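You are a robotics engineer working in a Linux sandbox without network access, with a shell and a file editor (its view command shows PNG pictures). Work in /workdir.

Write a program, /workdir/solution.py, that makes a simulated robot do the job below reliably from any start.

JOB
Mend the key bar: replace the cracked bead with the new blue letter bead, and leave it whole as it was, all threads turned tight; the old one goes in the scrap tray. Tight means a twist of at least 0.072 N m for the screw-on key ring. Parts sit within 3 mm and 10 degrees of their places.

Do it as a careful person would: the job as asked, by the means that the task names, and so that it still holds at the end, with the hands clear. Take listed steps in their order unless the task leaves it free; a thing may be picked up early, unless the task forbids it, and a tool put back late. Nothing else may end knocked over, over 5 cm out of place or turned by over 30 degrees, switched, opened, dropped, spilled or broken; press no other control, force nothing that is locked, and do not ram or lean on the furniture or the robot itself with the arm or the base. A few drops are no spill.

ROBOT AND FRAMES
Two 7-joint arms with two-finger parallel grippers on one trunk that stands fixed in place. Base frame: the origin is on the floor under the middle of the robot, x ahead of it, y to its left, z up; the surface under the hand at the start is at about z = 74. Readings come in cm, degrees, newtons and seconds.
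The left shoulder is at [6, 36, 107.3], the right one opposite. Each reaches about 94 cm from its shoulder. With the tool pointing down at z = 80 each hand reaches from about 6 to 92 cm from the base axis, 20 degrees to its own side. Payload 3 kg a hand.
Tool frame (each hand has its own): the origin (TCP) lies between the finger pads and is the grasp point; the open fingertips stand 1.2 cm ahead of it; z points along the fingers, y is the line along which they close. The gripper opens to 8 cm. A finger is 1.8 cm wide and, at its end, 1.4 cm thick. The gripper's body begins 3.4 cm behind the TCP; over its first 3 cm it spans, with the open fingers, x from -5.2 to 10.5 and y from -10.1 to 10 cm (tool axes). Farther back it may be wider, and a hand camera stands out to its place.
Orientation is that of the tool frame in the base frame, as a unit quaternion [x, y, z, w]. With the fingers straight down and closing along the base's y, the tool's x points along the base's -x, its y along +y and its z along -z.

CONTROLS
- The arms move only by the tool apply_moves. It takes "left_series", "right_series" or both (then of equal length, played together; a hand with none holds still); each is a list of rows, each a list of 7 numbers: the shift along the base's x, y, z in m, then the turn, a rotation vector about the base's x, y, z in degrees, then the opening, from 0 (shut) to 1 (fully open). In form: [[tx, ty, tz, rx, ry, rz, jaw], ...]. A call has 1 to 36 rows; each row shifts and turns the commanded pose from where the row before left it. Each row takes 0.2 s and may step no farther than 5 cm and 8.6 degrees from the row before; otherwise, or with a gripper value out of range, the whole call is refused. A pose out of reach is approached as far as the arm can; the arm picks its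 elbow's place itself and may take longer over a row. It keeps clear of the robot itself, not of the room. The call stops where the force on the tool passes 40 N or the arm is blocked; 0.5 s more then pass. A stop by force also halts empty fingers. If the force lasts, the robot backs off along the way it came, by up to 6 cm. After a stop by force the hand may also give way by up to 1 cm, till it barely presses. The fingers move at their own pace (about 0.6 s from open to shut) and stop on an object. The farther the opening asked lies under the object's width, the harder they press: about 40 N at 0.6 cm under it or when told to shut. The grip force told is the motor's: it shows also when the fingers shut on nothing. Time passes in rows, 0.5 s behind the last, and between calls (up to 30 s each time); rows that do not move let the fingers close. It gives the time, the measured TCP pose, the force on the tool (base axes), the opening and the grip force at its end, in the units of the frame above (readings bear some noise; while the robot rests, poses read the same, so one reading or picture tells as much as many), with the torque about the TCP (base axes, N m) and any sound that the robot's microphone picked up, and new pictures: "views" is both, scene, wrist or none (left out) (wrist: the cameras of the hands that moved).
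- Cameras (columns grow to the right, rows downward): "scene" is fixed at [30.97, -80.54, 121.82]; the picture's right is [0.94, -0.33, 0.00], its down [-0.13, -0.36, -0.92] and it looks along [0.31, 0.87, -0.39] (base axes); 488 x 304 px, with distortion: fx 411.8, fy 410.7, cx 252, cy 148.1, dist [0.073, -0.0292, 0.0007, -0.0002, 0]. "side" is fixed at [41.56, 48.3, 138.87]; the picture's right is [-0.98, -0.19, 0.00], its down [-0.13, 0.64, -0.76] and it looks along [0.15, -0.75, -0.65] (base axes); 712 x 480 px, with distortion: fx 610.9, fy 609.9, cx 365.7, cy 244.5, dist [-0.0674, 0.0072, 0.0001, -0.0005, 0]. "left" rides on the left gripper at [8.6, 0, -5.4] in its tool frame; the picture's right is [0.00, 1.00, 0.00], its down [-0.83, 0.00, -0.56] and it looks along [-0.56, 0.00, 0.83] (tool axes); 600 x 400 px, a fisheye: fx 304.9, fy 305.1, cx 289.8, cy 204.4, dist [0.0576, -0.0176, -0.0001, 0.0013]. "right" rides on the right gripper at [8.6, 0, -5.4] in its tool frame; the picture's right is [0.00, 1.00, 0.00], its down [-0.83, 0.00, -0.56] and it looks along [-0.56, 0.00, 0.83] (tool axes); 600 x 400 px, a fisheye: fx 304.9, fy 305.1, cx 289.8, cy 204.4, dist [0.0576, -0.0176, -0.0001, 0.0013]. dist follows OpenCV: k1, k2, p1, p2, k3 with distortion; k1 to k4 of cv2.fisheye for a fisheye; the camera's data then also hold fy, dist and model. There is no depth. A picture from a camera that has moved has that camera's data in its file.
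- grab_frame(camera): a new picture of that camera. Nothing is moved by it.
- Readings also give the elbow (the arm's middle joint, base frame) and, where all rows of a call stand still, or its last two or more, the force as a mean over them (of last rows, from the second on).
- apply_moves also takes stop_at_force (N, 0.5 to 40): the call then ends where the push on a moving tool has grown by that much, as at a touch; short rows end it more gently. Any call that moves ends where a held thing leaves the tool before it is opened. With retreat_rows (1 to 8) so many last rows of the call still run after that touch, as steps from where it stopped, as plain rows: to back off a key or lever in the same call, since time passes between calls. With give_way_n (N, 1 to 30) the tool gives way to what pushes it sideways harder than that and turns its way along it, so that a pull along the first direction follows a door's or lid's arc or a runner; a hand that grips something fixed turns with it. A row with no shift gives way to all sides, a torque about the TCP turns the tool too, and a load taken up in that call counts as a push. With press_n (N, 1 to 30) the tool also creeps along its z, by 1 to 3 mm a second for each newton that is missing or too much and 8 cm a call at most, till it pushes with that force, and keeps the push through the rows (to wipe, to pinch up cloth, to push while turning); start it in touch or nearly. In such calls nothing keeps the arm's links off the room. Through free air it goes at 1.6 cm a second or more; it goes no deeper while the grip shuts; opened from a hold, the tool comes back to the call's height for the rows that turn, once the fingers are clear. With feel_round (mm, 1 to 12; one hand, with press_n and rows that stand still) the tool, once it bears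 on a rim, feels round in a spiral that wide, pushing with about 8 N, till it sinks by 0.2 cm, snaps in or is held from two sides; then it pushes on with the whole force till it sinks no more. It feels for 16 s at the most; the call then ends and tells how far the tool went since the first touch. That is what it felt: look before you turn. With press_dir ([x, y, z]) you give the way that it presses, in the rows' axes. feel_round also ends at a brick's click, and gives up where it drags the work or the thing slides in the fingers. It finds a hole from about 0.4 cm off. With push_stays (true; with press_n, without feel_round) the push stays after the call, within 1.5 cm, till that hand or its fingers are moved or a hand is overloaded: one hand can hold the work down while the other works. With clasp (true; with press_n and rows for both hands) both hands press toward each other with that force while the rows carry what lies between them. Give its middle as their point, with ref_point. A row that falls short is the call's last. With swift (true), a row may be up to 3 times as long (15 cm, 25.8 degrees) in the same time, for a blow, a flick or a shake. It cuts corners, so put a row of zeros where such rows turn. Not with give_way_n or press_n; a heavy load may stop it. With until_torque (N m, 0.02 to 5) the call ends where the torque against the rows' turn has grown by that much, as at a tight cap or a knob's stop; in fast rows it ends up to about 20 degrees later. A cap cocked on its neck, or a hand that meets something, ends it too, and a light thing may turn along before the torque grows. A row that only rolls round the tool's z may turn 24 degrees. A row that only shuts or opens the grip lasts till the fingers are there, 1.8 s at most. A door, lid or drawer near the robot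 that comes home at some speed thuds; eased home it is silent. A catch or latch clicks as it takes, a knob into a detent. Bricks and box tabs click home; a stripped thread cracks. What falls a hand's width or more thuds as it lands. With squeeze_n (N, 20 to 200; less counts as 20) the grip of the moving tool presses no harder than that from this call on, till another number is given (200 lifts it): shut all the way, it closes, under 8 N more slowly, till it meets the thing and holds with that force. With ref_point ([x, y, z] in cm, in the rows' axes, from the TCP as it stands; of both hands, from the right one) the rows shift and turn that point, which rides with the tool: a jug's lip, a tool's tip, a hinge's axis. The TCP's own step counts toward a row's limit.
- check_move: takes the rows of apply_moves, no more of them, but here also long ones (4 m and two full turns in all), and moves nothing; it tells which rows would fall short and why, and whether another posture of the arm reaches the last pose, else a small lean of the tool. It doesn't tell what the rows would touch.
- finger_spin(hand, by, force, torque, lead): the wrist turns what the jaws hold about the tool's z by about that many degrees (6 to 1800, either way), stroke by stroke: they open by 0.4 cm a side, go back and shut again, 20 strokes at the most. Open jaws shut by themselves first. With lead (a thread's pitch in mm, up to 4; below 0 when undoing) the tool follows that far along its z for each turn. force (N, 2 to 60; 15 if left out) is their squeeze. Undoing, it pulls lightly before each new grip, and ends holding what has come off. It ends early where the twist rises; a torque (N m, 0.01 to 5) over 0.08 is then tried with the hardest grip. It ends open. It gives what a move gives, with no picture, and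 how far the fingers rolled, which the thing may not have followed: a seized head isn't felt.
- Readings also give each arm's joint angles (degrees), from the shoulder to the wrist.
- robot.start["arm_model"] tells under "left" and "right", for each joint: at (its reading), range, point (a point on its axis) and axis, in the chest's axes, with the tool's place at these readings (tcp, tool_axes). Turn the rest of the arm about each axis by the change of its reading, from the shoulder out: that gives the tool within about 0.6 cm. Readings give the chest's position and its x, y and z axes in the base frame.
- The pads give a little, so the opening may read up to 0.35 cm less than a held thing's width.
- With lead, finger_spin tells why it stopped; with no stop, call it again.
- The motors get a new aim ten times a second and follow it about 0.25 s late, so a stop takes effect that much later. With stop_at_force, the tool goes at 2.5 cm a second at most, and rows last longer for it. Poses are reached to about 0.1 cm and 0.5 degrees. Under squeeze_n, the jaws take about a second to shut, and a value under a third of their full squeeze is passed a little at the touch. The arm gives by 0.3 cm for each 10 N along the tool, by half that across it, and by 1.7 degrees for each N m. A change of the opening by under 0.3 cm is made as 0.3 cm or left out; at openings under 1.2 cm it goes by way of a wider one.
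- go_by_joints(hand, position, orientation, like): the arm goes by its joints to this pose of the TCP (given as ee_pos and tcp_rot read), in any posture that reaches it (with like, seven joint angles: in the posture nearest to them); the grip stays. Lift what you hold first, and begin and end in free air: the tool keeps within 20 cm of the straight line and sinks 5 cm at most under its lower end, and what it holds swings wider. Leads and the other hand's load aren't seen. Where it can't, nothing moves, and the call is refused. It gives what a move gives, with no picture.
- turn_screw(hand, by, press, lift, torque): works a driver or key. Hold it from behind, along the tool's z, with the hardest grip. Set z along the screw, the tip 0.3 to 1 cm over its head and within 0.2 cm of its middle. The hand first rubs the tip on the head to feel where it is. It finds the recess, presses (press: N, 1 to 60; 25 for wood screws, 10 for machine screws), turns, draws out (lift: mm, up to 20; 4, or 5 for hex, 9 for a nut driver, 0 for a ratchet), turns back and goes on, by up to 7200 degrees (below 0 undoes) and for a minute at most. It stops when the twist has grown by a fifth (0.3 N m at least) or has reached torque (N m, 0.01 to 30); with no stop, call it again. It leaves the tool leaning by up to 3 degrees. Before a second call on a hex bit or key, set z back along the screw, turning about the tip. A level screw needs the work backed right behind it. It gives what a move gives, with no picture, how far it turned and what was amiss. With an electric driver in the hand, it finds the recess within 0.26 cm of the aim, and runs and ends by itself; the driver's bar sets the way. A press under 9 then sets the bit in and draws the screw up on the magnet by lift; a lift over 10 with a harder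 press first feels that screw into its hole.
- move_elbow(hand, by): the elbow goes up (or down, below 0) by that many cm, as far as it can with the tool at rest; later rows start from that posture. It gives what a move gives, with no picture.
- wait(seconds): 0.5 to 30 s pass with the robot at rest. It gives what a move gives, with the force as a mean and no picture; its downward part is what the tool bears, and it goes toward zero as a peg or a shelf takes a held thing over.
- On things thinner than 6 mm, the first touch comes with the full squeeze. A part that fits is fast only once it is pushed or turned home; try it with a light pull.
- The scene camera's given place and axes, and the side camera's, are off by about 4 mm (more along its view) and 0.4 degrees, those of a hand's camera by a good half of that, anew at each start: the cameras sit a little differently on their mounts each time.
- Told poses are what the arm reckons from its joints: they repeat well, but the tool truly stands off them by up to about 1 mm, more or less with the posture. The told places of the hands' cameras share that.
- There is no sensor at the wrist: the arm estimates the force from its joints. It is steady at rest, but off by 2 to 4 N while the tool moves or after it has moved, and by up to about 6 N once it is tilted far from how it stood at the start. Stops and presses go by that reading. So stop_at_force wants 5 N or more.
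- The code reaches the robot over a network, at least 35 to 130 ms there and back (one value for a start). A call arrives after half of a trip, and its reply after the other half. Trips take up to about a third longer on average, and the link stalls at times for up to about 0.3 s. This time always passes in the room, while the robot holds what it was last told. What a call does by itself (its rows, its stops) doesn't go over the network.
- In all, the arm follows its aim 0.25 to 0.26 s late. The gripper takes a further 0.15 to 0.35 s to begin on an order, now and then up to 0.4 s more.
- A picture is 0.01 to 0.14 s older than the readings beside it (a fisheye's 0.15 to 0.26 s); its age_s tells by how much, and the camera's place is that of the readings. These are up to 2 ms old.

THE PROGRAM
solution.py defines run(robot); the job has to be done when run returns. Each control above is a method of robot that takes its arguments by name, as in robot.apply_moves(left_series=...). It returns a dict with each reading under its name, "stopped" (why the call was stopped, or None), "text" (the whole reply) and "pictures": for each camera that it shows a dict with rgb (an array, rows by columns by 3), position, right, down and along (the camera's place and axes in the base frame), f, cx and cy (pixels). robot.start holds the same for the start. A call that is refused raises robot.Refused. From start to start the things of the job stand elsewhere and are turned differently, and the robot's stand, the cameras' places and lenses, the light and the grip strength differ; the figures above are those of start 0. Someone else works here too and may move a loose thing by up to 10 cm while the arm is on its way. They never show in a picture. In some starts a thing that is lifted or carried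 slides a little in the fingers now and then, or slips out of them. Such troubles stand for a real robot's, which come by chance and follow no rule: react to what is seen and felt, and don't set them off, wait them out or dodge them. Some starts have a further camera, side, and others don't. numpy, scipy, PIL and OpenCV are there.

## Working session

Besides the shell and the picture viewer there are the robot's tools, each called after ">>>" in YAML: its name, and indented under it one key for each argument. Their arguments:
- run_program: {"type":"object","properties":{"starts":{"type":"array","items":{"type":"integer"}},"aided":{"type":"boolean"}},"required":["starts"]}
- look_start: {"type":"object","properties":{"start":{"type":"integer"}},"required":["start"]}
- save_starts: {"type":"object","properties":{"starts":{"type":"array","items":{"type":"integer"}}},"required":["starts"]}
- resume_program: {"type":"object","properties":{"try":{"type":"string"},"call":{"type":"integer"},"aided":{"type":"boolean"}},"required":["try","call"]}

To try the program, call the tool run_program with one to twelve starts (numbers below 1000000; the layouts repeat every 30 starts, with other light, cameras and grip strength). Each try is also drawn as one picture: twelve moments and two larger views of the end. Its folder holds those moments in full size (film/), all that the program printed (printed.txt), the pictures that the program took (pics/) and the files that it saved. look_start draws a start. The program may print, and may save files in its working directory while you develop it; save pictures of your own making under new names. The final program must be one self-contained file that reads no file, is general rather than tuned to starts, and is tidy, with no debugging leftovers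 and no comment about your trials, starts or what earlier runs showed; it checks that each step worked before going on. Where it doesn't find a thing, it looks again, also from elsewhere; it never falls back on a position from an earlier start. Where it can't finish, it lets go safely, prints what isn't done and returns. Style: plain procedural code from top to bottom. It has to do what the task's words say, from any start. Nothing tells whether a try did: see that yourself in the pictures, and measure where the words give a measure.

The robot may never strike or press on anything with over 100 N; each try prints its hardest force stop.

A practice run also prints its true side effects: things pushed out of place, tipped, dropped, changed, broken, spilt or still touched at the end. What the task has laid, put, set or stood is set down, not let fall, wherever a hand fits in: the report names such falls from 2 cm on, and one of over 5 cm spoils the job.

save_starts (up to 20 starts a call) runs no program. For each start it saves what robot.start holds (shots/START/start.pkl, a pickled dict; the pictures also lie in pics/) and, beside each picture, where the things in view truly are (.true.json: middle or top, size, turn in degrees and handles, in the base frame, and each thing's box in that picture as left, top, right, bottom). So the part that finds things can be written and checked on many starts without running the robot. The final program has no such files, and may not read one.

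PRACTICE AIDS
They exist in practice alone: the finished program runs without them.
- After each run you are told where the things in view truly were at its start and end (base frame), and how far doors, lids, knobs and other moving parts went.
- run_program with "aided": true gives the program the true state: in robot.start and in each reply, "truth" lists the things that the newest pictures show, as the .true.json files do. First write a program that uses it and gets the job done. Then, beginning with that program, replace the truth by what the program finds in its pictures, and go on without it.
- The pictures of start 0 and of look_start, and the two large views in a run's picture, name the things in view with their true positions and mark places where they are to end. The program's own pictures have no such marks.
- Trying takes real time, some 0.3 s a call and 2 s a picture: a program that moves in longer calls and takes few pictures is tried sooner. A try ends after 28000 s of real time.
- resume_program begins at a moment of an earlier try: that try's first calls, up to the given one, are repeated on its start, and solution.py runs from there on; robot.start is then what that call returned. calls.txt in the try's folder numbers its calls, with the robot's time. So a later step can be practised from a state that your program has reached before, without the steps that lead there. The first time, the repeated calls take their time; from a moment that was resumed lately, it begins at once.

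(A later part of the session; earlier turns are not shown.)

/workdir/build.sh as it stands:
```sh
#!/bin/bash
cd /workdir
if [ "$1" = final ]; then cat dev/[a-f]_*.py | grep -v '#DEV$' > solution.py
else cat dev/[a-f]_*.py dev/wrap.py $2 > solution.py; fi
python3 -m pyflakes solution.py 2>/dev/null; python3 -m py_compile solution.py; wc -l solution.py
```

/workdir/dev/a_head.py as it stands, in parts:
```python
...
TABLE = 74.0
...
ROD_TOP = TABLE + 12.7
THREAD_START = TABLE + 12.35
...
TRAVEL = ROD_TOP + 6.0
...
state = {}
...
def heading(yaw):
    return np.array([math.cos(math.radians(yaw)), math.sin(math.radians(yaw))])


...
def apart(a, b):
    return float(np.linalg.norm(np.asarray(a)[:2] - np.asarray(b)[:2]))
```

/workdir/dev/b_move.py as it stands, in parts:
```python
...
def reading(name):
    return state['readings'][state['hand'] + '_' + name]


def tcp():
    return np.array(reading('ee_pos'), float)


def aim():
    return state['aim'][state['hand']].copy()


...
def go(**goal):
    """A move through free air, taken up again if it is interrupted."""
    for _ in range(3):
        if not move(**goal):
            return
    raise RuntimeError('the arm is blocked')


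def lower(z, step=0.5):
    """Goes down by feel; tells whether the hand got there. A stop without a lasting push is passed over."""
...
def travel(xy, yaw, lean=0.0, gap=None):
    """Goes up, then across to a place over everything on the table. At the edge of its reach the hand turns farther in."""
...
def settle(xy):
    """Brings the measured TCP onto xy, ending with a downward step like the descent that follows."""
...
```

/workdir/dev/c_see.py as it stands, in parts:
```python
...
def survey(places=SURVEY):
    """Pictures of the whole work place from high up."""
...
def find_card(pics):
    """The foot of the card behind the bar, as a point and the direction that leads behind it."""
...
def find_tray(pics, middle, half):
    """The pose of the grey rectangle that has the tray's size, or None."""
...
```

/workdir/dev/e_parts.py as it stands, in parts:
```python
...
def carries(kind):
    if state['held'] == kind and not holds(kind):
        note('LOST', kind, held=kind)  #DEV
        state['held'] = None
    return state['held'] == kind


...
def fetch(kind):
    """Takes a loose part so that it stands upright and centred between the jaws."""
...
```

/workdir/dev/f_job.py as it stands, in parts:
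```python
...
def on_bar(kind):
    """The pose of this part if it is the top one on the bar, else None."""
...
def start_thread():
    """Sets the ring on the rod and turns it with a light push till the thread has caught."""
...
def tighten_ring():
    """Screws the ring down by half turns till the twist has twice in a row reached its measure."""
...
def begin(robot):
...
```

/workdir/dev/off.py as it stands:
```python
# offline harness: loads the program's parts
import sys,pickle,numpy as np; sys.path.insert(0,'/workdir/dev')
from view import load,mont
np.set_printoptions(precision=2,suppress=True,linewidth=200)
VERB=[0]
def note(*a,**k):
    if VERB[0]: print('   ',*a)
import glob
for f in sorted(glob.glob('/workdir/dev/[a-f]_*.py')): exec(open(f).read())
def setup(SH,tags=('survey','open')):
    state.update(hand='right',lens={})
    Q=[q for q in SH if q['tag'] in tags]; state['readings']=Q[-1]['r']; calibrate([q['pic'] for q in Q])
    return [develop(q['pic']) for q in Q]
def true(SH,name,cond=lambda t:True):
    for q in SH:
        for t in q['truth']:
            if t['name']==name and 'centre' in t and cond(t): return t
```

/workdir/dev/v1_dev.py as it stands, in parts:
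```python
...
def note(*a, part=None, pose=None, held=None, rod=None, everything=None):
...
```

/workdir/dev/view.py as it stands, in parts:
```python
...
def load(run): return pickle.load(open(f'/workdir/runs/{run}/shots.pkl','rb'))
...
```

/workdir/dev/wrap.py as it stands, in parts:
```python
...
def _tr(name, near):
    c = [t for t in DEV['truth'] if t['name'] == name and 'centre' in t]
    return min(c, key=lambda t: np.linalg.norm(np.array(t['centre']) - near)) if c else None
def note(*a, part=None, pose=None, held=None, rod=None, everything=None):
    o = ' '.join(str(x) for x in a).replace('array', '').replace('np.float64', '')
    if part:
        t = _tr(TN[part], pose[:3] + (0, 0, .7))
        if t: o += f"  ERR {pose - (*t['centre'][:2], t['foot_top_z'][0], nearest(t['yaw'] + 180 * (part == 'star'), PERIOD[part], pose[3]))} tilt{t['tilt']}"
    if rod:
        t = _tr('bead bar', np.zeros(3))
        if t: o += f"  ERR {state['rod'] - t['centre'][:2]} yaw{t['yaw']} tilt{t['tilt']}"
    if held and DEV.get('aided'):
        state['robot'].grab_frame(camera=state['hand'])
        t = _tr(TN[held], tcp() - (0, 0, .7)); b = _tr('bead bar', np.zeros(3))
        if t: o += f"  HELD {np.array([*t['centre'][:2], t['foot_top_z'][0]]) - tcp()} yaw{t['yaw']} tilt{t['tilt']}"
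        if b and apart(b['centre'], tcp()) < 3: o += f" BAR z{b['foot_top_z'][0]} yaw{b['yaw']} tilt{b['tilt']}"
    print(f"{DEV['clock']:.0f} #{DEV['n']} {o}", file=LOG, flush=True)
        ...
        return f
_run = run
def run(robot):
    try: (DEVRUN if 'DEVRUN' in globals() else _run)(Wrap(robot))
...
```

View /workdir/v/a.png

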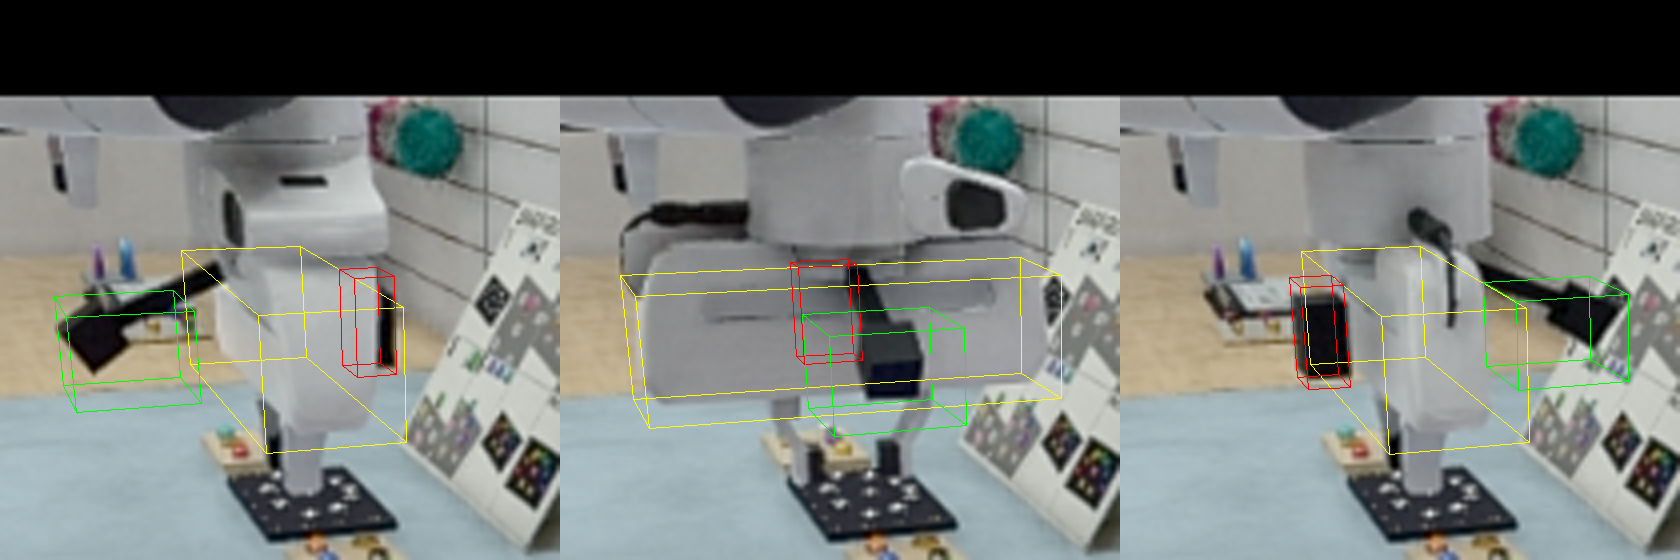

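```bash
cd /workdir
python3 - <<'E'
s=open('/workdir/dev/wrap.py').read()
s=s.replace("""        if b and apart(b['centre'], tcp()) < 3: o +=""","""        st = _tr('star bead', tcp())
        if st and held == 'ring' and apart(st['centre'], tcp()) < 3: o += f" STAR{st['yaw']} RED{_tr('letter bead', tcp())['yaw']}"
        if b and apart(b['centre'], tcp()) < 3: o +=""")
s=s.replace("_run = run\n","""def restore(robot, rod, loose, home=None, ring_on=False, hand='right'):
    import pickle
    old = pickle.load(open('/workdir/shots/0/start.pkl', 'rb')) if 'arm_model' not in robot.start else robot.start
    robot.start = {**{k: old[k] for k in ('arm_model',)}, **robot.start}
    begin(robot); state['hand'] = hand; state['ring_on'] = ring_on
    state['rod'] = np.array(rod, float); state['card'] = state['rod'] + (60, 0), heading(0)
    for h in ('left', 'right'): state['gap'][h] = state['readings'][h + '_finger_gap']
    go(z=max(TRAVEL, aim()[2])); go(gap=8)
    state['views'] = survey(); state['card'] = find_card(state['views']); state['tray'] = find_tray(state['views'], state['rod'] + (0, 3), 32)
    state['loose'] = {k: np.array([*v, TABLE, 0.]) for k, v in loose.items()}
    state['home'] = home or dict(ring=90, star=94, red=93, cracked=93, new=93)
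_run = run
""")
open('/workdir/dev/wrap.py','w').write(s)
E
grep -n '#40[0-9] \|#41[0-9] \|#42[0-9] \|#43[0-9] ' runs/015_start11/log.txt | cut -c1-150; grep -n 'star' runs/015_start13/log.txt runs/015_start14/log.txt | grep 'fit\|aim' | tail -9 | cut -c1-170; grep -h 'entry\|turned' runs/015_start1[34]/log.txt | cut -c1-130
```

```text
89:495 #400 seat -0.04 [0.6, 0.1, -0.1]  HELD [ 0.07  0.05 -1.32] yaw-85.0 tilt0 BAR z75.2 yaw-87.0 tilt0
90:502 #407 fit star [73.42 -6.56 85.07 95.19] 0.9  ERR [-0.18 -0.06 -0.03  0.19] tilt0
91:502 #407 side 0 [9. 9. 9.] 0.06
92:508 #414 fit ring [ 60.63  -7.22  73.96 -21.06] 0.7  ERR [-0.07 -0.12 -0.04 -0.06] tilt0
93:508 #415 choice 4 0.3 [ 60.63  -7.22  75.62 158.94   0.  ] 3.7 [0.   0.   0.75] 0.0
94:514 #421 fit ring [ 60.65  -7.17  73.93 -22.23] 0.7  ERR [-0.05 -0.07 -0.07 -1.23] tilt0
95:526 #432 gripped ring 1.43 20.1  HELD [ 0.06  0.07 -1.62] yaw-20.0 tilt0
96:530 #436 jaw 0.02
runs/015_start13/log.txt:77:370 #303 fit star [ 62.78   5.69  73.84 -35.45] 0.9  ERR [ 0.08  0.09 -0.16 -0.45] tilt0
runs/015_start13/log.txt:79:376 #310 fit star [ 62.7    5.63  74.03 -34.64] 1.2  ERR [-0.    0.03  0.03  0.36] tilt0
runs/015_start13/log.txt:82:397 #334 aim star 0 0 [73.66 -1.43 88.88]  HELD [-0.06  0.03 -1.38] yaw-72.0 tilt0 BAR z75.2 yaw-89.0 tilt0
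runs/015_start13/log.txt:85:409 #346 fit star [ 73.59  -1.43  85.01 107.81] 1.2  ERR [-0.01 -0.03 -0.09 -0.19] tilt0
runs/015_start14/log.txt:18:170 #132 fit star [73.49 -1.4  84.88 92.2 ] 1.0  ERR [-0.11  0.1  -0.22 -0.8 ] tilt0
runs/015_start14/log.txt:120:702 #489 fit star [62.72  5.56 73.56 20.18] 0.5  ERR [-0.08  0.06 -0.44  0.18] tilt0
runs/015_start14/log.txt:122:708 #496 fit star [62.64  5.6  73.88 18.85] 1.4  ERR [-0.16  0.1  -0.12 -1.15] tilt0
runs/015_start14/log.txt:125:725 #514 aim star 0 0 [73.58 -1.41 88.84]  HELD [ 0.02 -0.19 -1.34] yaw-87.0 tilt0 BAR z75.2 yaw-90.0 tilt0
runs/015_start14/log.txt:128:736 #526 fit star [73.5  -1.47 84.91 92.13] 1.0  ERR [-0.2   0.13 -0.19 -0.87] tilt0
317 #248 entry -0.59 [-0.2, -1.9, -0.2]  HELD [ 0.02 -0.11 -1.46] yaw95.0 tilt1 BAR z75.2 yaw-87.0 tilt0
354 #286 entry -0.57 [3.0, -0.3, -0.8]  HELD [ 0.04 -0.02 -1.38] yaw-86.0 tilt0 BAR z75.2 yaw-89.0 tilt0
400 #336 entry -0.59 [1.5, -0.2, -1.0]  HELD [-0.07 -0.07 -1.37] yaw-72.0 tilt0 BAR z75.2 yaw-89.0 tilt0
447 #383 entry -0.28 [1.0, -1.2, 0.7]  HELD [ 0.01 -0.1  -1.64] yaw-62.0 tilt0 BAR z75.2 yaw-89.0 tilt0
453 #386 turned -0.32 [1.1, -1.5, 1.4]  HELD [-0.01 -0.08 -1.7 ] yaw118.0 tilt1 BAR z75.2 yaw-92.0 tilt1
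640 #424 entry -0.61 [-0.5, -0.6, 1.8]  HELD [ 0.06 -0.05 -1.34] yaw-87.0 tilt179 BAR z75.2 yaw-90.0 tilt0
686 #472 entry -0.67 [0.6, 1.0, 1.1]  HELD [ 0.01 -0.09 -1.38] yaw-86.0 tilt0 BAR z75.2 yaw-90.0 tilt0
728 #516 entry -0.67 [-1.0, 0.4, 1.3]  HELD [-0.01 -0.15 -1.29] yaw-87.0 tilt0 BAR z75.2 yaw-90.0 tilt0
775 #564 entry -0.33 [-1.4, 0.6, 6.0]  HELD [-0.01 -0.02 -1.59] yaw-63.0 tilt0 BAR z75.2 yaw-90.0 tilt1
781 #567 turned -0.37 [-0.5, 1.0, 3.0]  HELD [ 0.06 -0.11 -1.65] yaw117.0 tilt1 BAR z75.2 yaw-92.0 tilt1
```

```bash
cd /workdir && cat > dev/x_a.py <<'E'
def DEVRUN(robot):
    restore(robot, (73.45,-6.55), dict(ring=(60.6,-7.2)))
    on_bar('star')
    start_thread(); tighten_ring()
E
./build.sh dev dev/x_a.py
```

```text
1186 solution.py
```

>>> resume_program:
  try: "015_start11"
  call: 407
  aided: true

```text
start 11: the program ran to its end; ended at 762 s after 149 calls; force stops 0; side effects: none; picture: runs/017_start11/film.png
truly, at the start (base frame, cm): bead bar middle [73.5, -6.5, 81.0], turned -90.0 degrees; flower bead middle [73.5, -6.5, 77.6], turned -90.0 degrees; letter bead middle [73.5, -6.5, 78.8], turned -90.0 degrees; letter bead middle [73.5, -6.5, 80.2], turned -90.0 degrees; letter bead middle [73.5, -6.5, 81.6], turned -90.0 degrees; letter bead middle [87.1, -0.8, 74.7], turned -139.0 degrees; letter bead middle [73.5, -6.5, 84.4], turned -90.0 degrees; star bead middle [73.6, -6.5, 85.5], turned -90.0 degrees; screw-on key ring middle [73.5, -6.6, 88.0], turned -90.0 degrees; cracked bead middle [73.5, -6.5, 83.0], turned -90.0 degrees; scrap tray top [71.5, 13.5, 74.4], turned -90.0 degrees; spare bead middle [70.5, -19.6, 75.6], turned -89.0 degrees; spare bead middle [70.5, -28.8, 75.6], turned -86.0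 degrees; felt bead board middle [70.5, -26.5, 74.5], turned -90.0 degrees; capsule cup middle [60.5, -44.0, 75.3], turned -90.0 degrees; scrap tray middle [71.5, 13.5, 75.1], turned -90.0 degrees
truly, at the end (base frame, cm): bead bar middle [73.5, -6.6, 81.0], turned -92.0 degrees; flower bead middle [73.5, -6.5, 77.6], turned -90.0 degrees; letter bead middle [73.5, -6.5, 78.8], turned -91.0 degrees; letter bead middle [73.5, -6.5, 80.2], turned -90.0 degrees; letter bead middle [73.5, -6.5, 81.6], turned -90.0 degrees; letter bead middle [73.5, -6.5, 83.0], turned 179.0 degrees; letter bead middle [73.5, -6.5, 84.4], turned -99.0 degrees; star bead middle [73.6, -6.5, 85.5], turned -89.0 degrees; screw-on key ring middle [73.5, -6.6, 88.0], turned -89.0 degrees; cracked bead middle [71.5, 13.4, 75.1], turned -179.0 degrees; scrap tray top [71.5, 13.5, 74.4], turned -90.0 degrees; spare bead middle [70.5, -19.6, 75.6], turned -89.0 degrees; scrap tray middle [71.5, 13.5, 75.1], turned -90.0 degrees; felt bead board middle [70.5, -26.5, 74.5], turned -90.0 degrees; spare bead middle [70.5, -28.8, 75.6], turned -86.0 degrees; leaflet middle [102.5, -16.1, 87.3], turned -91.0 degrees
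```

```bash
cd /workdir && grep 'STAR' runs/017_start11/log.txt | sed "s/\['chest.*\]  *HELD/ HELD/; s/the twist at the wrist rose to the torque/TW/" | cut -c1-190; grep -h 'lift test\|gripped ring' runs/015_start13/log.txt | head -3 | cut -c1-120; grep -c . runs/017_start11/calls.txt; grep -h ' right \[' runs/011*/log.txt runs/012_start{9,17,19}/log.txt | cut -c1-330 | sed 's/letter/l/g; s/\.0//g'
```

```text
557 #54 aim ring 0 0 [73.35 -6.56 89.13]  HELD [ 0.05  0.06 -1.63] yaw-62.0 tilt0 STAR-85.0 RED-87.0 BAR z75.2 yaw-87.0 tilt0
561 #56 entry -0.28 [0.7, -0.2, 3.8]  HELD [ 0.02  0.05 -1.64] yaw-62.0 tilt0 STAR-87.0 RED-96.0 BAR z75.2 yaw-89.0 tilt0
567 #59 turned -0.25 [2.2, 1.0, 1.7]  HELD [-0.01  0.03 -1.67] yaw118.0 tilt0 STAR-90.0 RED-99.0 BAR z75.2 yaw-92.0 tilt0
570 #64 lift test 0.55 0.56 1.43  HELD [ 0.05  0.06 -1.67] yaw118.0 tilt0 STAR-90.0 RED-99.0 BAR z75.8 yaw-92.0 tilt0
584 #71 spin [73.37 -6.45 87.77 -0.11  0.  ] None  HELD [ 0.23 -0.05 -1.47] yaw5.0 tilt0 STAR-89.0 RED-99.0 BAR z75.2 yaw-92.0 tilt0
598 #77 spin [73.36 -6.65 87.68  0.34 -0.11] None  HELD [ 0.04  0.15 -1.38] yaw-175.0 tilt0 STAR-91.0 RED-101.0 BAR z75.2 yaw-94.0 tilt0
611 #83 spin [73.45 -6.42 87.73  0.11  0.  ] None  HELD [ 0.05 -0.08 -1.43] yaw7.0 tilt0 STAR-91.0 RED-101.0 BAR z75.2 yaw-93.0 tilt0
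624 #89 spin [73.47 -6.66 87.69  0.11  0.11] None  HELD [-0.07  0.16 -1.49] yaw-172.0 tilt0 STAR-91.0 RED-101.0 BAR z75.2 yaw-94.0 tilt0
638 #95 spin [73.42 -6.62 87.68  0.34  0.23] None  HELD [ 0.08  0.12 -1.48] yaw10.0 tilt0 STAR-91.0 RED-101.0 BAR z75.2 yaw-93.0 tilt0
652 #101 spin [73.35 -6.56 87.66  0.23 -0.11] None  HELD [ 0.15  0.06 -1.46] yaw-167.0 tilt0 STAR-91.0 RED-100.0 BAR z75.2 yaw-93.0 tilt0
665 #107 spin [73.42 -6.52 87.72  0.34 -0.11] None  HELD [ 0.08  0.02 -1.62] yaw15.0 tilt0 STAR-90.0 RED-100.0 BAR z75.2 yaw-92.0 tilt0
679 #113 spin [73.52 -6.62 87.74  0.23  0.12] None  HELD [-0.12  0.12 -1.64] yaw-164.0 tilt0 STAR-91.0 RED-101.0 BAR z75.2 yaw-94.0 tilt0
692 #119 spin [73.38 -6.63 87.66  0.   -0.11] None  HELD [ 0.12  0.13 -1.56] yaw19.0 tilt0 STAR-88.0 RED-98.0 BAR z75.2 yaw-90.0 tilt0
706 #125 spin [73.44 -6.66 87.73  0.23  0.12] None  HELD [-0.04  0.16 -1.73] yaw-161.0 tilt0 STAR-91.0 RED-101.0 BAR z75.2 yaw-93.0 tilt0
720 #131 spin [73.35 -6.49 87.68  0.    0.11] None  HELD [ 0.15 -0.01 -1.68] yaw19.0 tilt0 STAR-91.0 RED-101.0 BAR z75.2 yaw-93.0 tilt0
740 #137 spin [ 73.44  -6.49  87.7  118.25   0.04] TW asked for ['fingers rolled: 101.0', 'strokes: 3', 'stopped: the twist at the wrist rose to the torque asked for']  HELD [ 0.06 -0.11 -1.
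754 #140 spin [ 73.44  -6.58  87.73 102.98   0.02] TW asked for ['fingers rolled: 2.0', 'strokes: 2', 'stopped: the twist at the wrist rose to the torque asked for']  HELD [ 0.06 -0.02 -1.73
22 #20 gripped ring 1.38 38.0 [73.61 -1.48 87.63]  HELD [-0.01 -0.12 -1.63] yaw-90.0 tilt0 BAR z75.2 yaw-90.0 tilt0
78 #60 lift test 0.5 0.55 1.35  HELD [ 0.12 -0.04 -1.7 ] yaw162.0 tilt1 BAR z75.7 yaw-87.0 tilt1
89 #70 lift test 0.55 0.47 1.32  HELD [ 0.2  -0.09 -1.69] yaw-21.0 tilt1 BAR z75.7 yaw-87.0 tilt1
556
654 #481 right [('bead b', -94, 0, 75.2), ('flower', -92, 0, 77.2), ('l', -92, 0, 78.1), ('l', -92, 0, 79.5), ('l', -92, 0, 80.9), ('l', 91, 0, 82.3), ('l', -91, 0, 83.7), ('star b', -89, 0, 85.1), ('screw-', -32, 0, 86)]
628 #460 right [('flower', -90, 0, 77.2), ('l', -90, 0, 78.1), ('l', -90, 0, 79.5), ('l', -90, 0, 80.9), ('l', 89, 0, 82.3), ('l', -91, 0, 83.7), ('star b', -89, 0, 85.1), ('screw-', -28, 0, 86)]
742 #513 right [('bead b', -92, 0, 75.2), ('flower', -90, 0, 77.2), ('l', -90, 0, 78.1), ('l', -90, 0, 79.5), ('l', -90, 0, 80.9), ('l', 180, 0, 82.3), ('l', -91, 0, 83.7), ('star b', -89, 0, 85.1), ('screw-', -94, 0, 86)]
648 #471 right [('bead b', -92, 0, 75.2), ('flower', -93, 0, 77.2), ('l', -93, 0, 78.1), ('l', -93, 0, 79.5), ('l', -93, 0, 80.9), ('l', -2, 0, 82.3), ('l', -94, 0, 83.7), ('star b', -93, 0, 85.1), ('screw-', -95, 0, 86)]
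640 #462 right [('bead b', -92, 0, 75.2), ('flower', -90, 0, 77.2), ('l', -90, 0, 78.1), ('l', -90, 0, 79.5), ('l', -89, 0, 80.9), ('l', -177, 0, 82.3), ('l', -88, 0, 83.7), ('star b', -84, 0, 85.1), ('screw-', -86, 0, 86)]
```

```bash
cd /workdir && cat > dev/x_a.py <<'E'
def yaws(tag):
    r = state['robot'].grab_frame(camera='right')
    T = sorted([t for t in r['truth'] if 'centre' in t and apart(t['centre'], state['rod']) < 1.5], key=lambda t: t['foot_top_z'][0])
    note(tag, [int(t['yaw']) for t in T], 'barz', T[0]['foot_top_z'][0], 'ring-bar', np.subtract(T[-1]['centre'], T[0]['centre'])[:2], round(tcp()[2]-ROD_TOP-1.62,2), reading('wrist_force'))
def DEVRUN(robot):
    restore(robot, (73.45,-6.55), dict(ring=(60.6,-7.2)))
    on_bar('star')
    fetch('ring'); travel(state['rod'], 116)
    for step in (0.1, 0.03):
      for d in [(0,0),(.1,0),(0,.1),(-.1,0),(0,-.1),(0,0)]:
        go(z=89.1); go(xy=state['rod']+d, yaw=116); settle(state['rod']+d)
        yaws(f'before {step} {d}')
        lower(88.4, step=.1); lower(THREAD_START + 1.62 - 0.3, step=step)
        yaws('   entry')
        go(z=tcp()[2]); go(yaw=146); go(z=aim()[2]+.6, step=.1)
        if not carries('ring'): return
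E
./build.sh dev dev/x_a.py
```

```text
1198 solution.py
```

>>> resume_program:
  try: "015_start11"
  call: 407
  aided: true

```text
start 11: the program ran to its end; ended at 730 s after 195 calls; force stops 0; side effects: kb ring is still touched; picture: runs/018_start11/film.png
truly, at the start (base frame, cm): bead bar middle [73.5, -6.5, 81.0], turned -90.0 degrees; flower bead middle [73.5, -6.5, 77.6], turned -90.0 degrees; letter bead middle [73.5, -6.5, 78.8], turned -90.0 degrees; letter bead middle [73.5, -6.5, 80.2], turned -90.0 degrees; letter bead middle [73.5, -6.5, 81.6], turned -90.0 degrees; letter bead middle [87.1, -0.8, 74.7], turned -139.0 degrees; letter bead middle [73.5, -6.5, 84.4], turned -90.0 degrees; star bead middle [73.6, -6.5, 85.5], turned -90.0 degrees; screw-on key ring middle [73.5, -6.6, 88.0], turned -90.0 degrees; cracked bead middle [73.5, -6.5, 83.0], turned -90.0 degrees; scrap tray top [71.5, 13.5, 74.4], turned -90.0 degrees; spare bead middle [70.5, -19.6, 75.6], turned -89.0 degrees; spare bead middle [70.5, -28.8, 75.6], turned -86.0 degrees; felt bead board middle [70.5, -26.5, 74.5], turned -90.0 degrees; capsule cup middle [60.5, -44.0, 75.3], turned -90.0 degrees; scrap tray middle [71.5, 13.5, 75.1], turned -90.0 degrees
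truly, at the end (base frame, cm): bead bar middle [73.5, -6.6, 81.0], turned -90.0 degrees; flower bead middle [73.5, -6.6, 77.6], turned -79.0 degrees; letter bead middle [73.5, -6.6, 78.8], turned -79.0 degrees; letter bead middle [73.5, -6.6, 80.2], turned -79.0 degrees; letter bead middle [73.5, -6.6, 81.6], turned -78.0 degrees; letter bead middle [73.4, -6.6, 83.0], turned -167.0 degrees; letter bead middle [73.4, -6.6, 84.4], turned -78.0 degrees; star bead middle [73.6, -6.6, 85.5], turned -105.0 degrees; screw-on key ring middle [73.1, -6.3, 89.3], turned -77.0 degrees; cracked bead middle [71.5, 13.4, 75.1], turned -179.0 degrees; scrap tray top [71.5, 13.5, 74.4], turned -90.0 degrees; spare bead middle [70.5, -19.6, 75.6], turned -89.0 degrees; scrap tray middle [71.5, 13.5, 75.1], turned -90.0 degrees; felt bead board middle [70.5, -26.5, 74.5], turned -90.0 degrees; spare bead middle [70.5, -28.8, 75.6], turned -86.0 degrees; leaflet middle [102.5, -16.1, 87.3], turned -91.0 degrees
```

```bash
cd /workdir; grep 'before\|entry\|STOP' runs/018_start11/log.txt | cut -c1-170
```

```text
553 #47 before 0.1 (0, 0) [-87, -86, -86, -86, -86, -176, -87, -85, -63] barz 75.2 ring-bar [0. 0.] 0.81 [1.5, 0.9, -1.2]
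557 #50    entry [-88, -87, -87, -87, -87, -178, -87, -85, -63] barz 75.2 ring-bar [0.1 0. ] -0.25 [-0.5, 0.4, 4.5]
568 #62 before 0.1 (0.1, 0) [-86, -85, -85, -85, -85, -175, -85, -83, -88] barz 75.2 ring-bar [0.1 0. ] 0.86 [0.7, 0.8, -1.9]
572 #65    entry [-90, -90, -90, -90, -90, 180, -90, -89, -87] barz 75.2 ring-bar [0.1 0. ] -0.28 [0.6, 0.3, 4.5]
579 #73 before 0.1 (0, 0.1) [-87, -84, -84, -84, -84, -174, -84, -82, -98] barz 75.2 ring-bar [-0.1  0.3] 0.84 [1.6, 0.3, -1.4]
584 #75 STOP stopped in row 8 (right hand): the force on the tool changed by as muc  [73.53, -6.41, 88.32] [1.1, 0.2, 0.0]
586 #76 STOP stopped in row 6 (right hand): the force on the tool changed by as muc  [73.49, -6.42, 88.32] [0.7, 0.8, 0.1]
586 #77    entry [-87, -84, -84, -84, -84, -174, -84, -82, -98] barz 75.2 ring-bar [-0.1  0.3] -0.0 [0.7, 0.8, 0.1]
592 #83 before 0.1 (-0.1, 0) [-87, -84, -84, -84, -84, -174, -84, -82, -98] barz 75.2 ring-bar [-0.2  0.2] 0.76 [-1.0, 0.5, -1.6]
596 #85 STOP stopped in row 6 (right hand): the force on the tool changed by as muc  [73.5, -6.5, 88.31] [1.3, -0.3, 0.0]
597 #87    entry [-87, -84, -84, -84, -84, -174, -84, -82, -98] barz 75.2 ring-bar [-0.1  0.3] -0.02 [2.1, -0.7, 5.9]
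605 #95 before 0.1 (0, -0.1) [-87, -84, -84, -84, -84, -174, -84, -82, -98] barz 75.2 ring-bar [-0.1  0.1] 0.79 [0.8, -1.0, -0.1]
609 #98    entry [-90, -81, -81, -81, -81, -169, -74, -101, -97] barz 75.2 ring-bar [-0.1  0.1] -0.33 [-0.1, -2.0, 5.4]
616 #106 before 0.1 (0, 0) [-90, -79, -79, -79, -78, -167, -78, -105, -107] barz 75.2 ring-bar [-0.2  0.5] 0.76 [1.7, -0.4, -1.1]
621 #108 STOP stopped in row 8 (right hand): the force on the tool changed by as muc  [73.5, -6.51, 88.18] [1.1, 0.3, 0.4]
622 #110    entry [-90, -79, -79, -79, -78, -167, -78, -105, -107] barz 75.2 ring-bar [-0.1  0.5] -0.15 [0.9, 0.4, 6.5]
631 #120 before 0.03 (0, 0) [-90, -79, -79, -79, -78, -167, -78, -105, -107] barz 75.2 ring-bar [-0.2  0.5] 0.71 [1.4, 0.2, -1.7]
638 #122 STOP stopped in row 22 (right hand): the force on the tool changed by as mu  [73.51, -6.44, 88.16] [1.2, 0.6, -0.5]
640 #123 STOP stopped in row 6 (right hand): the force on the tool changed by as muc  [73.5, -6.47, 88.17] [1.4, -0.4, -0.6]
640 #124    entry [-90, -79, -79, -79, -78, -167, -78, -105, -107] barz 75.2 ring-bar [-0.1  0.5] -0.15 [1.4, -0.4, -0.6]
649 #134 before 0.03 (0.1, 0) [-90, -79, -79, -79, -78, -167, -78, -105, -107] barz 75.2 ring-bar [-0.1  0.5] 0.78 [0.7, -0.1, 0.1]
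656 #136 STOP stopped in row 22 (right hand): the force on the tool changed by as mu  [73.57, -6.46, 88.16] [0.6, -0.3, 0.9]
658 #138    entry [-90, -79, -79, -79, -78, -167, -78, -105, -107] barz 75.2 ring-bar [0.  0.5] -0.16 [1.0, -0.4, 7.0]
666 #146 before 0.03 (0, 0.1) [-90, -79, -79, -79, -78, -167, -78, -105, -107] barz 75.2 ring-bar [-0.1  0.6] 0.78 [1.1, 0.9, 0.6]
673 #148 STOP stopped in row 22 (right hand): the force on the tool changed by as mu  [73.49, -6.44, 88.16] [1.2, 0.2, 0.9]
674 #150    entry [-90, -79, -79, -79, -78, -167, -78, -105, -107] barz 75.2 ring-bar [-0.1  0.5] -0.16 [1.0, -0.4, 7.2]
682 #158 before 0.03 (-0.1, 0) [-90, -79, -79, -79, -78, -167, -78, -105, -107] barz 75.2 ring-bar [-0.2  0.5] 0.78 [2.3, 0.5, -1.5]
689 #160 STOP stopped in row 22 (right hand): the force on the tool changed by as mu  [73.45, -6.56, 88.18] [1.3, 0.7, -0.6]
691 #161 STOP stopped in row 6 (right hand): the force on the tool changed by as muc  [73.42, -6.51, 88.18] [0.5, 0.6, -0.8]
691 #162    entry [-90, -79, -79, -79, -78, -167, -78, -105, -107] barz 75.2 ring-bar [-0.2  0.5] -0.14 [0.5, 0.6, -0.8]
702 #174 before 0.03 (0, -0.1) [-90, -79, -79, -79, -78, -167, -78, -105, -107] barz 75.2 ring-bar [-0.1  0.4] 0.76 [0.4, 0.8, -0.2]
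709 #176 STOP stopped in row 21 (right hand): the force on the tool changed by as mu  [73.45, -6.65, 88.19] [0.0, 0.1, 0.5]
710 #178    entry [-90, -79, -79, -79, -78, -167, -78, -105, -107] barz 75.2 ring-bar [-0.1  0.3] -0.14 [0.2, 0.0, 7.2]
718 #186 before 0.03 (0, 0) [-90, -79, -79, -79, -78, -167, -78, -105, -107] barz 75.2 ring-bar [-0.1  0.5] 0.76 [-0.3, 0.9, -1.3]
725 #188 STOP stopped in row 21 (right hand): the force on the tool changed by as mu  [73.52, -6.56, 88.17] [1.8, 1.6, -0.5]
726 #190    entry [-90, -79, -79, -79, -78, -167, -78, -105, -107] barz 75.2 ring-bar [-0.1  0.4] -0.16 [1.4, 0.9, 5.5]
```

```bash
cd /workdir && cat build.sh && cat dev/a_head.py dev/b_move.py
```

```text
#!/bin/bash
cd /workdir
if [ "$1" = final ]; then cat dev/[a-f]_*.py | grep -v '#DEV$' > solution.py
else cat dev/[a-f]_*.py dev/wrap.py $2 > solution.py; fi
python3 -m pyflakes solution.py 2>/dev/null; python3 -m py_compile solution.py; wc -l solution.py
"""Mend the key bar: swap its cracked bead for the new blue one.

Lengths are in cm, angles in degrees, all in the base frame. A part's pose is
(x, y, height of its underside, yaw). A hand's pose is (x, y, z, yaw, lean):
at yaw 0 its camera is on the robot's side, and a positive lean tips the
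fingers toward the camera's side, which lifts the camera.
"""
import itertools
import math
import re
import time

import cv2
import numpy as np
from scipy.optimize import least_squares
from scipy.spatial.transform import Rotation

TABLE = 74.0
BOARD = TABLE + 0.9
TRAY_FLOOR = TABLE + 0.4
TRAY_RIM = TABLE + 2.2
TRAY_HALF = np.array([5.0, 4.0])
ROD_TOP = TABLE + 12.7
THREAD_START = TABLE + 12.35
SEAT = {'cracked': TABLE + 8.3, 'new': TABLE + 8.3, 'red': TABLE + 9.7, 'star': TABLE + 11.1, 'ring': TABLE + 12.0}
OVER_ROD = ROD_TOP + 2.9
TRAVEL = ROD_TOP + 6.0
HIGH = TABLE + 36.0
SURVEY = [(50, -26), (66, -26), (66, 0), (50, 0)]
REST = {'left': (42, 36), 'right': (42, -36)}

# For each part: hue, spread of hue and least saturation with the table taken as grey, the turn that
# leaves it looking the same, its width in the jaws and the TCP's height over its underside.
NAME = {'ring': 'key ring', 'star': 'star bead', 'red': 'red bead', 'cracked': 'cracked bead', 'new': 'new bead'}
CUBES = ('cracked', 'new', 'red')
COLOUR = {'ring': (42, 17, 0.3), 'star': (341, 22, 0.28), 'star over red': (335, 20, 0.32),
          'red': (357, 20, 0.42), 'cracked': (208, 20, 0.43), 'new': (208, 20, 0.43)}
PERIOD = {'ring': 180, 'star': 72, **dict.fromkeys(CUBES, 90)}
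WIDTH = {'ring': 1.41, 'star': 2.26, **dict.fromkeys(CUBES, 1.35)}
GRIP_HEIGHT = {'ring': 1.62, 'star': 1.36, **dict.fromkeys(CUBES, 1.45)}
OPEN = {'ring': 3.7, 'star': 3.7, **dict.fromkeys(CUBES, 3.0)}
STAR_OFF_CENTRE = 0.12
PITCH = 0.07
TIGHT = 0.11
TIGHTENING_TURN = 26
TIPPING = (-18, 44)
SEARCH = [(0, 0), (0.14, 0), (-0.14, 0), (0, 0.13), (0, -0.13), (0.28, 0), (-0.28, 0)]

# Middle of a finger pad as the hand camera sees it with the jaws wide open, in the tool frame.
PAD = np.array([0.333, 4.382, 0.155])

state = {}


def circle(count, radius, first=0.0):
    angles = np.radians(first + np.arange(count) * 360 / count)
    return radius * np.stack([np.cos(angles), np.sin(angles)], axis=1)


def prism(outline, low, high):
    return np.array([[x, y, z] for x, y in outline for z in (low, high)])


def block(xs, ys, zs):
    return np.stack(np.meshgrid(xs, ys, zs), axis=-1).reshape(-1, 3)


# Points whose hull is each part's shape, and the directions in which outlines are compared.
CUBE = np.vstack([block((-1, 1), (-1, 1), (-1, 1)) * (0.57 + 0.13 * axis) for axis in np.eye(3)]) + (0, 0, 0.7)
HOOP = np.array([[(1.17 + a) * c, b, 2.57 + (1.17 + a) * s] for c, s in circle(28, 1) for a, b in circle(8, 0.19)])
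SHAPE = {'ring': np.vstack([prism(circle(20, 0.71), 0, 1.38), HOOP]),
         'star': prism(circle(5, 1.29, -90), 0.17, 0.65), **dict.fromkeys(CUBES, CUBE)}
COMPASS = circle(24, 1)

# Points that fill the hand behind its fingers, in the tool frame: body, camera and wrist.
BODY = np.vstack([block(np.linspace(-3.5, 3.5, 6), np.linspace(-10.1, 10.1, 15), np.linspace(-9.4, -3.4, 5)),
                  block(np.linspace(4.8, 10.5, 5), np.linspace(-3, 3, 5), np.linspace(-8.5, -4.2, 4)),
                  block(np.linspace(-6, 6, 9), np.linspace(-6, 6, 9), np.linspace(-22, -13, 4))])


def heading(yaw):
    return np.array([math.cos(math.radians(yaw)), math.sin(math.radians(yaw))])


def nearest(yaw, period, wanted):
    return yaw + period * round((wanted - yaw) / period)


def apart(a, b):
    return float(np.linalg.norm(np.asarray(a)[:2] - np.asarray(b)[:2]))


# ---------------------------------------------------------------- moving

def reading(name):
    return state['readings'][state['hand'] + '_' + name]


def tcp():
    return np.array(reading('ee_pos'), float)


def aim():
    return state['aim'][state['hand']].copy()


def attitude(yaw, lean):
    return Rotation.from_euler('ZY', [yaw, lean + 180], degrees=True)


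def take_aim_from_readings(yaw_near):
    """Notes the measured pose as the commanded one, as the robot does after a stop."""
    turn = Rotation.from_quat(reading('tcp_rot'))
    yaw, lean, _ = (turn * attitude(0, 0).inv()).as_euler('ZYX', degrees=True)
    state['aim'][state['hand']] = np.array([*tcp(), nearest(yaw, 360, yaw_near), lean])
    state['turn'][state['hand']] = turn


def rows_to(goal, gap, step, turn_step):
    """Rows along the straight way from the commanded pose to the goal, with shifts in whole tenths of a mm."""
    start, before = aim(), state['turn'][state['hand']]
    change = goal - start
    askew = (before * attitude(*start[3:]).inv()).as_rotvec()
    if np.abs(change[[0, 1, 2, 4]]).max() < 0.005 and abs(start[4]) < 0.01 and np.linalg.norm(askew) < 1e-4:
        turn_step = max(turn_step, 22.5)
    turn = np.linalg.norm(change[3:]) + math.degrees(np.linalg.norm(askew))
    count = max(1, math.ceil(np.linalg.norm(change[:3]) / step), math.ceil(turn / turn_step - 1e-6))
    shares = np.arange(count + 1) / count
    shifts = np.diff(np.round(np.outer(shares, change[:3]), 2), axis=0) / 100
    rows = []
    for share, shift in zip(shares[1:], shifts):
        after = Rotation.from_rotvec(askew * (1 - share)) * attitude(*(start + share * change)[3:])
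        rows.append([*shift.round(4).tolist(), *(after * before.inv()).as_rotvec(degrees=True).tolist(), gap / 8])
        before = after
    return rows


def move(xy=None, z=None, yaw=None, lean=None, gap=None, step=3.0, guard=None):
    """Moves the hand straight; what is left out stays. Gives the reason for a stop, or None."""
    hand, goal = state['hand'], aim()
    for index, value in ((slice(0, 2), xy), (2, z), (3, yaw), (4, lean)):
        if value is not None:
            goal[index] = value
    if gap is not None:
        state['gap'][hand] = float(gap)
    rows = rows_to(goal, state['gap'][hand], step, 8.0)
    options = {'stop_at_force': guard} if guard else {}
    start = aim()
    for first in range(0, len(rows), 36):
        reply = state['robot'].apply_moves(**{hand + '_series': rows[first:first + 36]}, **options)
        state['readings'].update(reply)
        if reply['stopped']:
            if 'as far along' in reply['stopped']:
                state['aim'][hand][2] = tcp()[2]
            else:
                take_aim_from_readings((start[3] + goal[3]) / 2)
            return reply['stopped']
    state['aim'][hand], state['turn'][hand] = goal, attitude(*goal[3:])
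    return None


def go(**goal):
    """A move through free air, taken up again if it is interrupted."""
    for _ in range(3):
        if not move(**goal):
            return
    raise RuntimeError('the arm is blocked')


def lower(z, step=0.5):
    """Goes down by feel; tells whether the hand got there. A stop without a lasting push is passed over."""
    for _ in range(3):
        stop = move(z=z, step=step, guard=7)
        if not stop or 'left the tool' in stop:
            return not stop
        touched = tcp()[2]
        if touched < z + 0.08:
            return True
        move(z=max(z, touched - 0.4), step=0.07, guard=7)
        if tcp()[2] > touched - 0.12:
            return False
    return False


def rise():
    if aim()[2] < TRAVEL - 0.05:
        go(z=TRAVEL)


def drawn_in(xy):
    return shoulder()[:2] + min(apart(xy, shoulder()), 72) * heading(bearing(xy))


def travel(xy, yaw, lean=0.0, gap=None):
    """Goes up, then across to a place over everything on the table. At the edge of its reach the hand turns farther in."""
    rise()
    if not all(within_reach(pose) for pose in np.linspace(aim(), [*xy, TRAVEL, yaw, lean], 12)):
        go(xy=drawn_in(aim()))
        go(xy=drawn_in(xy), z=TRAVEL, yaw=yaw, lean=lean, gap=gap)
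    go(xy=xy, z=TRAVEL, yaw=yaw, lean=lean, gap=gap)


def settle(xy):
    """Brings the measured TCP onto xy, ending with a downward step like the descent that follows."""
    for _ in range(3):
        error = np.asarray(xy) - tcp()[:2]
        if np.linalg.norm(error) < 0.04:
            return
        z = aim()[2]
        go(xy=aim()[:2] + error, z=z + 0.15)
        go(z=z)


def holds(kind, slack=0.2):
    return -0.2 < reading('finger_gap') - WIDTH[kind] < slack


def shoulder():
    return state['shoulder'][state['hand']]


def bearing(xy):
    return math.degrees(math.atan2(xy[1] - shoulder()[1], xy[0] - shoulder()[0]))


def easy_yaw():
    return 90 if state['hand'] == 'right' else -90


def within_reach(pose):
    """Whether the arm's lengths and its last joint allow this pose."""
    axis = attitude(*pose[3:]).apply([0, 0, 1])
    way = np.asarray(pose[:3]) - 20.7 * axis - shoulder()
    along = way @ axis
    low, high = state['roll_range'][state['hand']]
    return (math.hypot(along, np.linalg.norm(way - along * axis) - 8.8) < 71.8
            and low + 12 < (bearing(pose) - pose[3]) * np.sign(easy_yaw()) < high - 12)


def arm_agrees(pose):
    rows = rows_to(pose, state['gap'][state['hand']], 10.0, 30.0)
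    short = re.search(r'fall short: row ([\d, ]+)', state['robot'].check_move(**{state['hand'] + '_series': rows})['text'])
    return not short or int(short[1].split(',')[-1]) < len(rows)


def rest():
    rise()
    if aim()[2] < HIGH - 8:
        go(xy=drawn_in(aim()) - 4 * heading(bearing(aim())), z=HIGH - 8)
    go(xy=REST[state['hand']], z=HIGH, yaw=0, lean=0, gap=8.0, step=4.0)


def use(hand):
    """Sends the working hand away and goes on with the other."""
    if hand != state['hand']:
        rest()
        state['hand'] = hand
        if hand not in state['lens']:
            survey(SURVEY[:1:-1])
```

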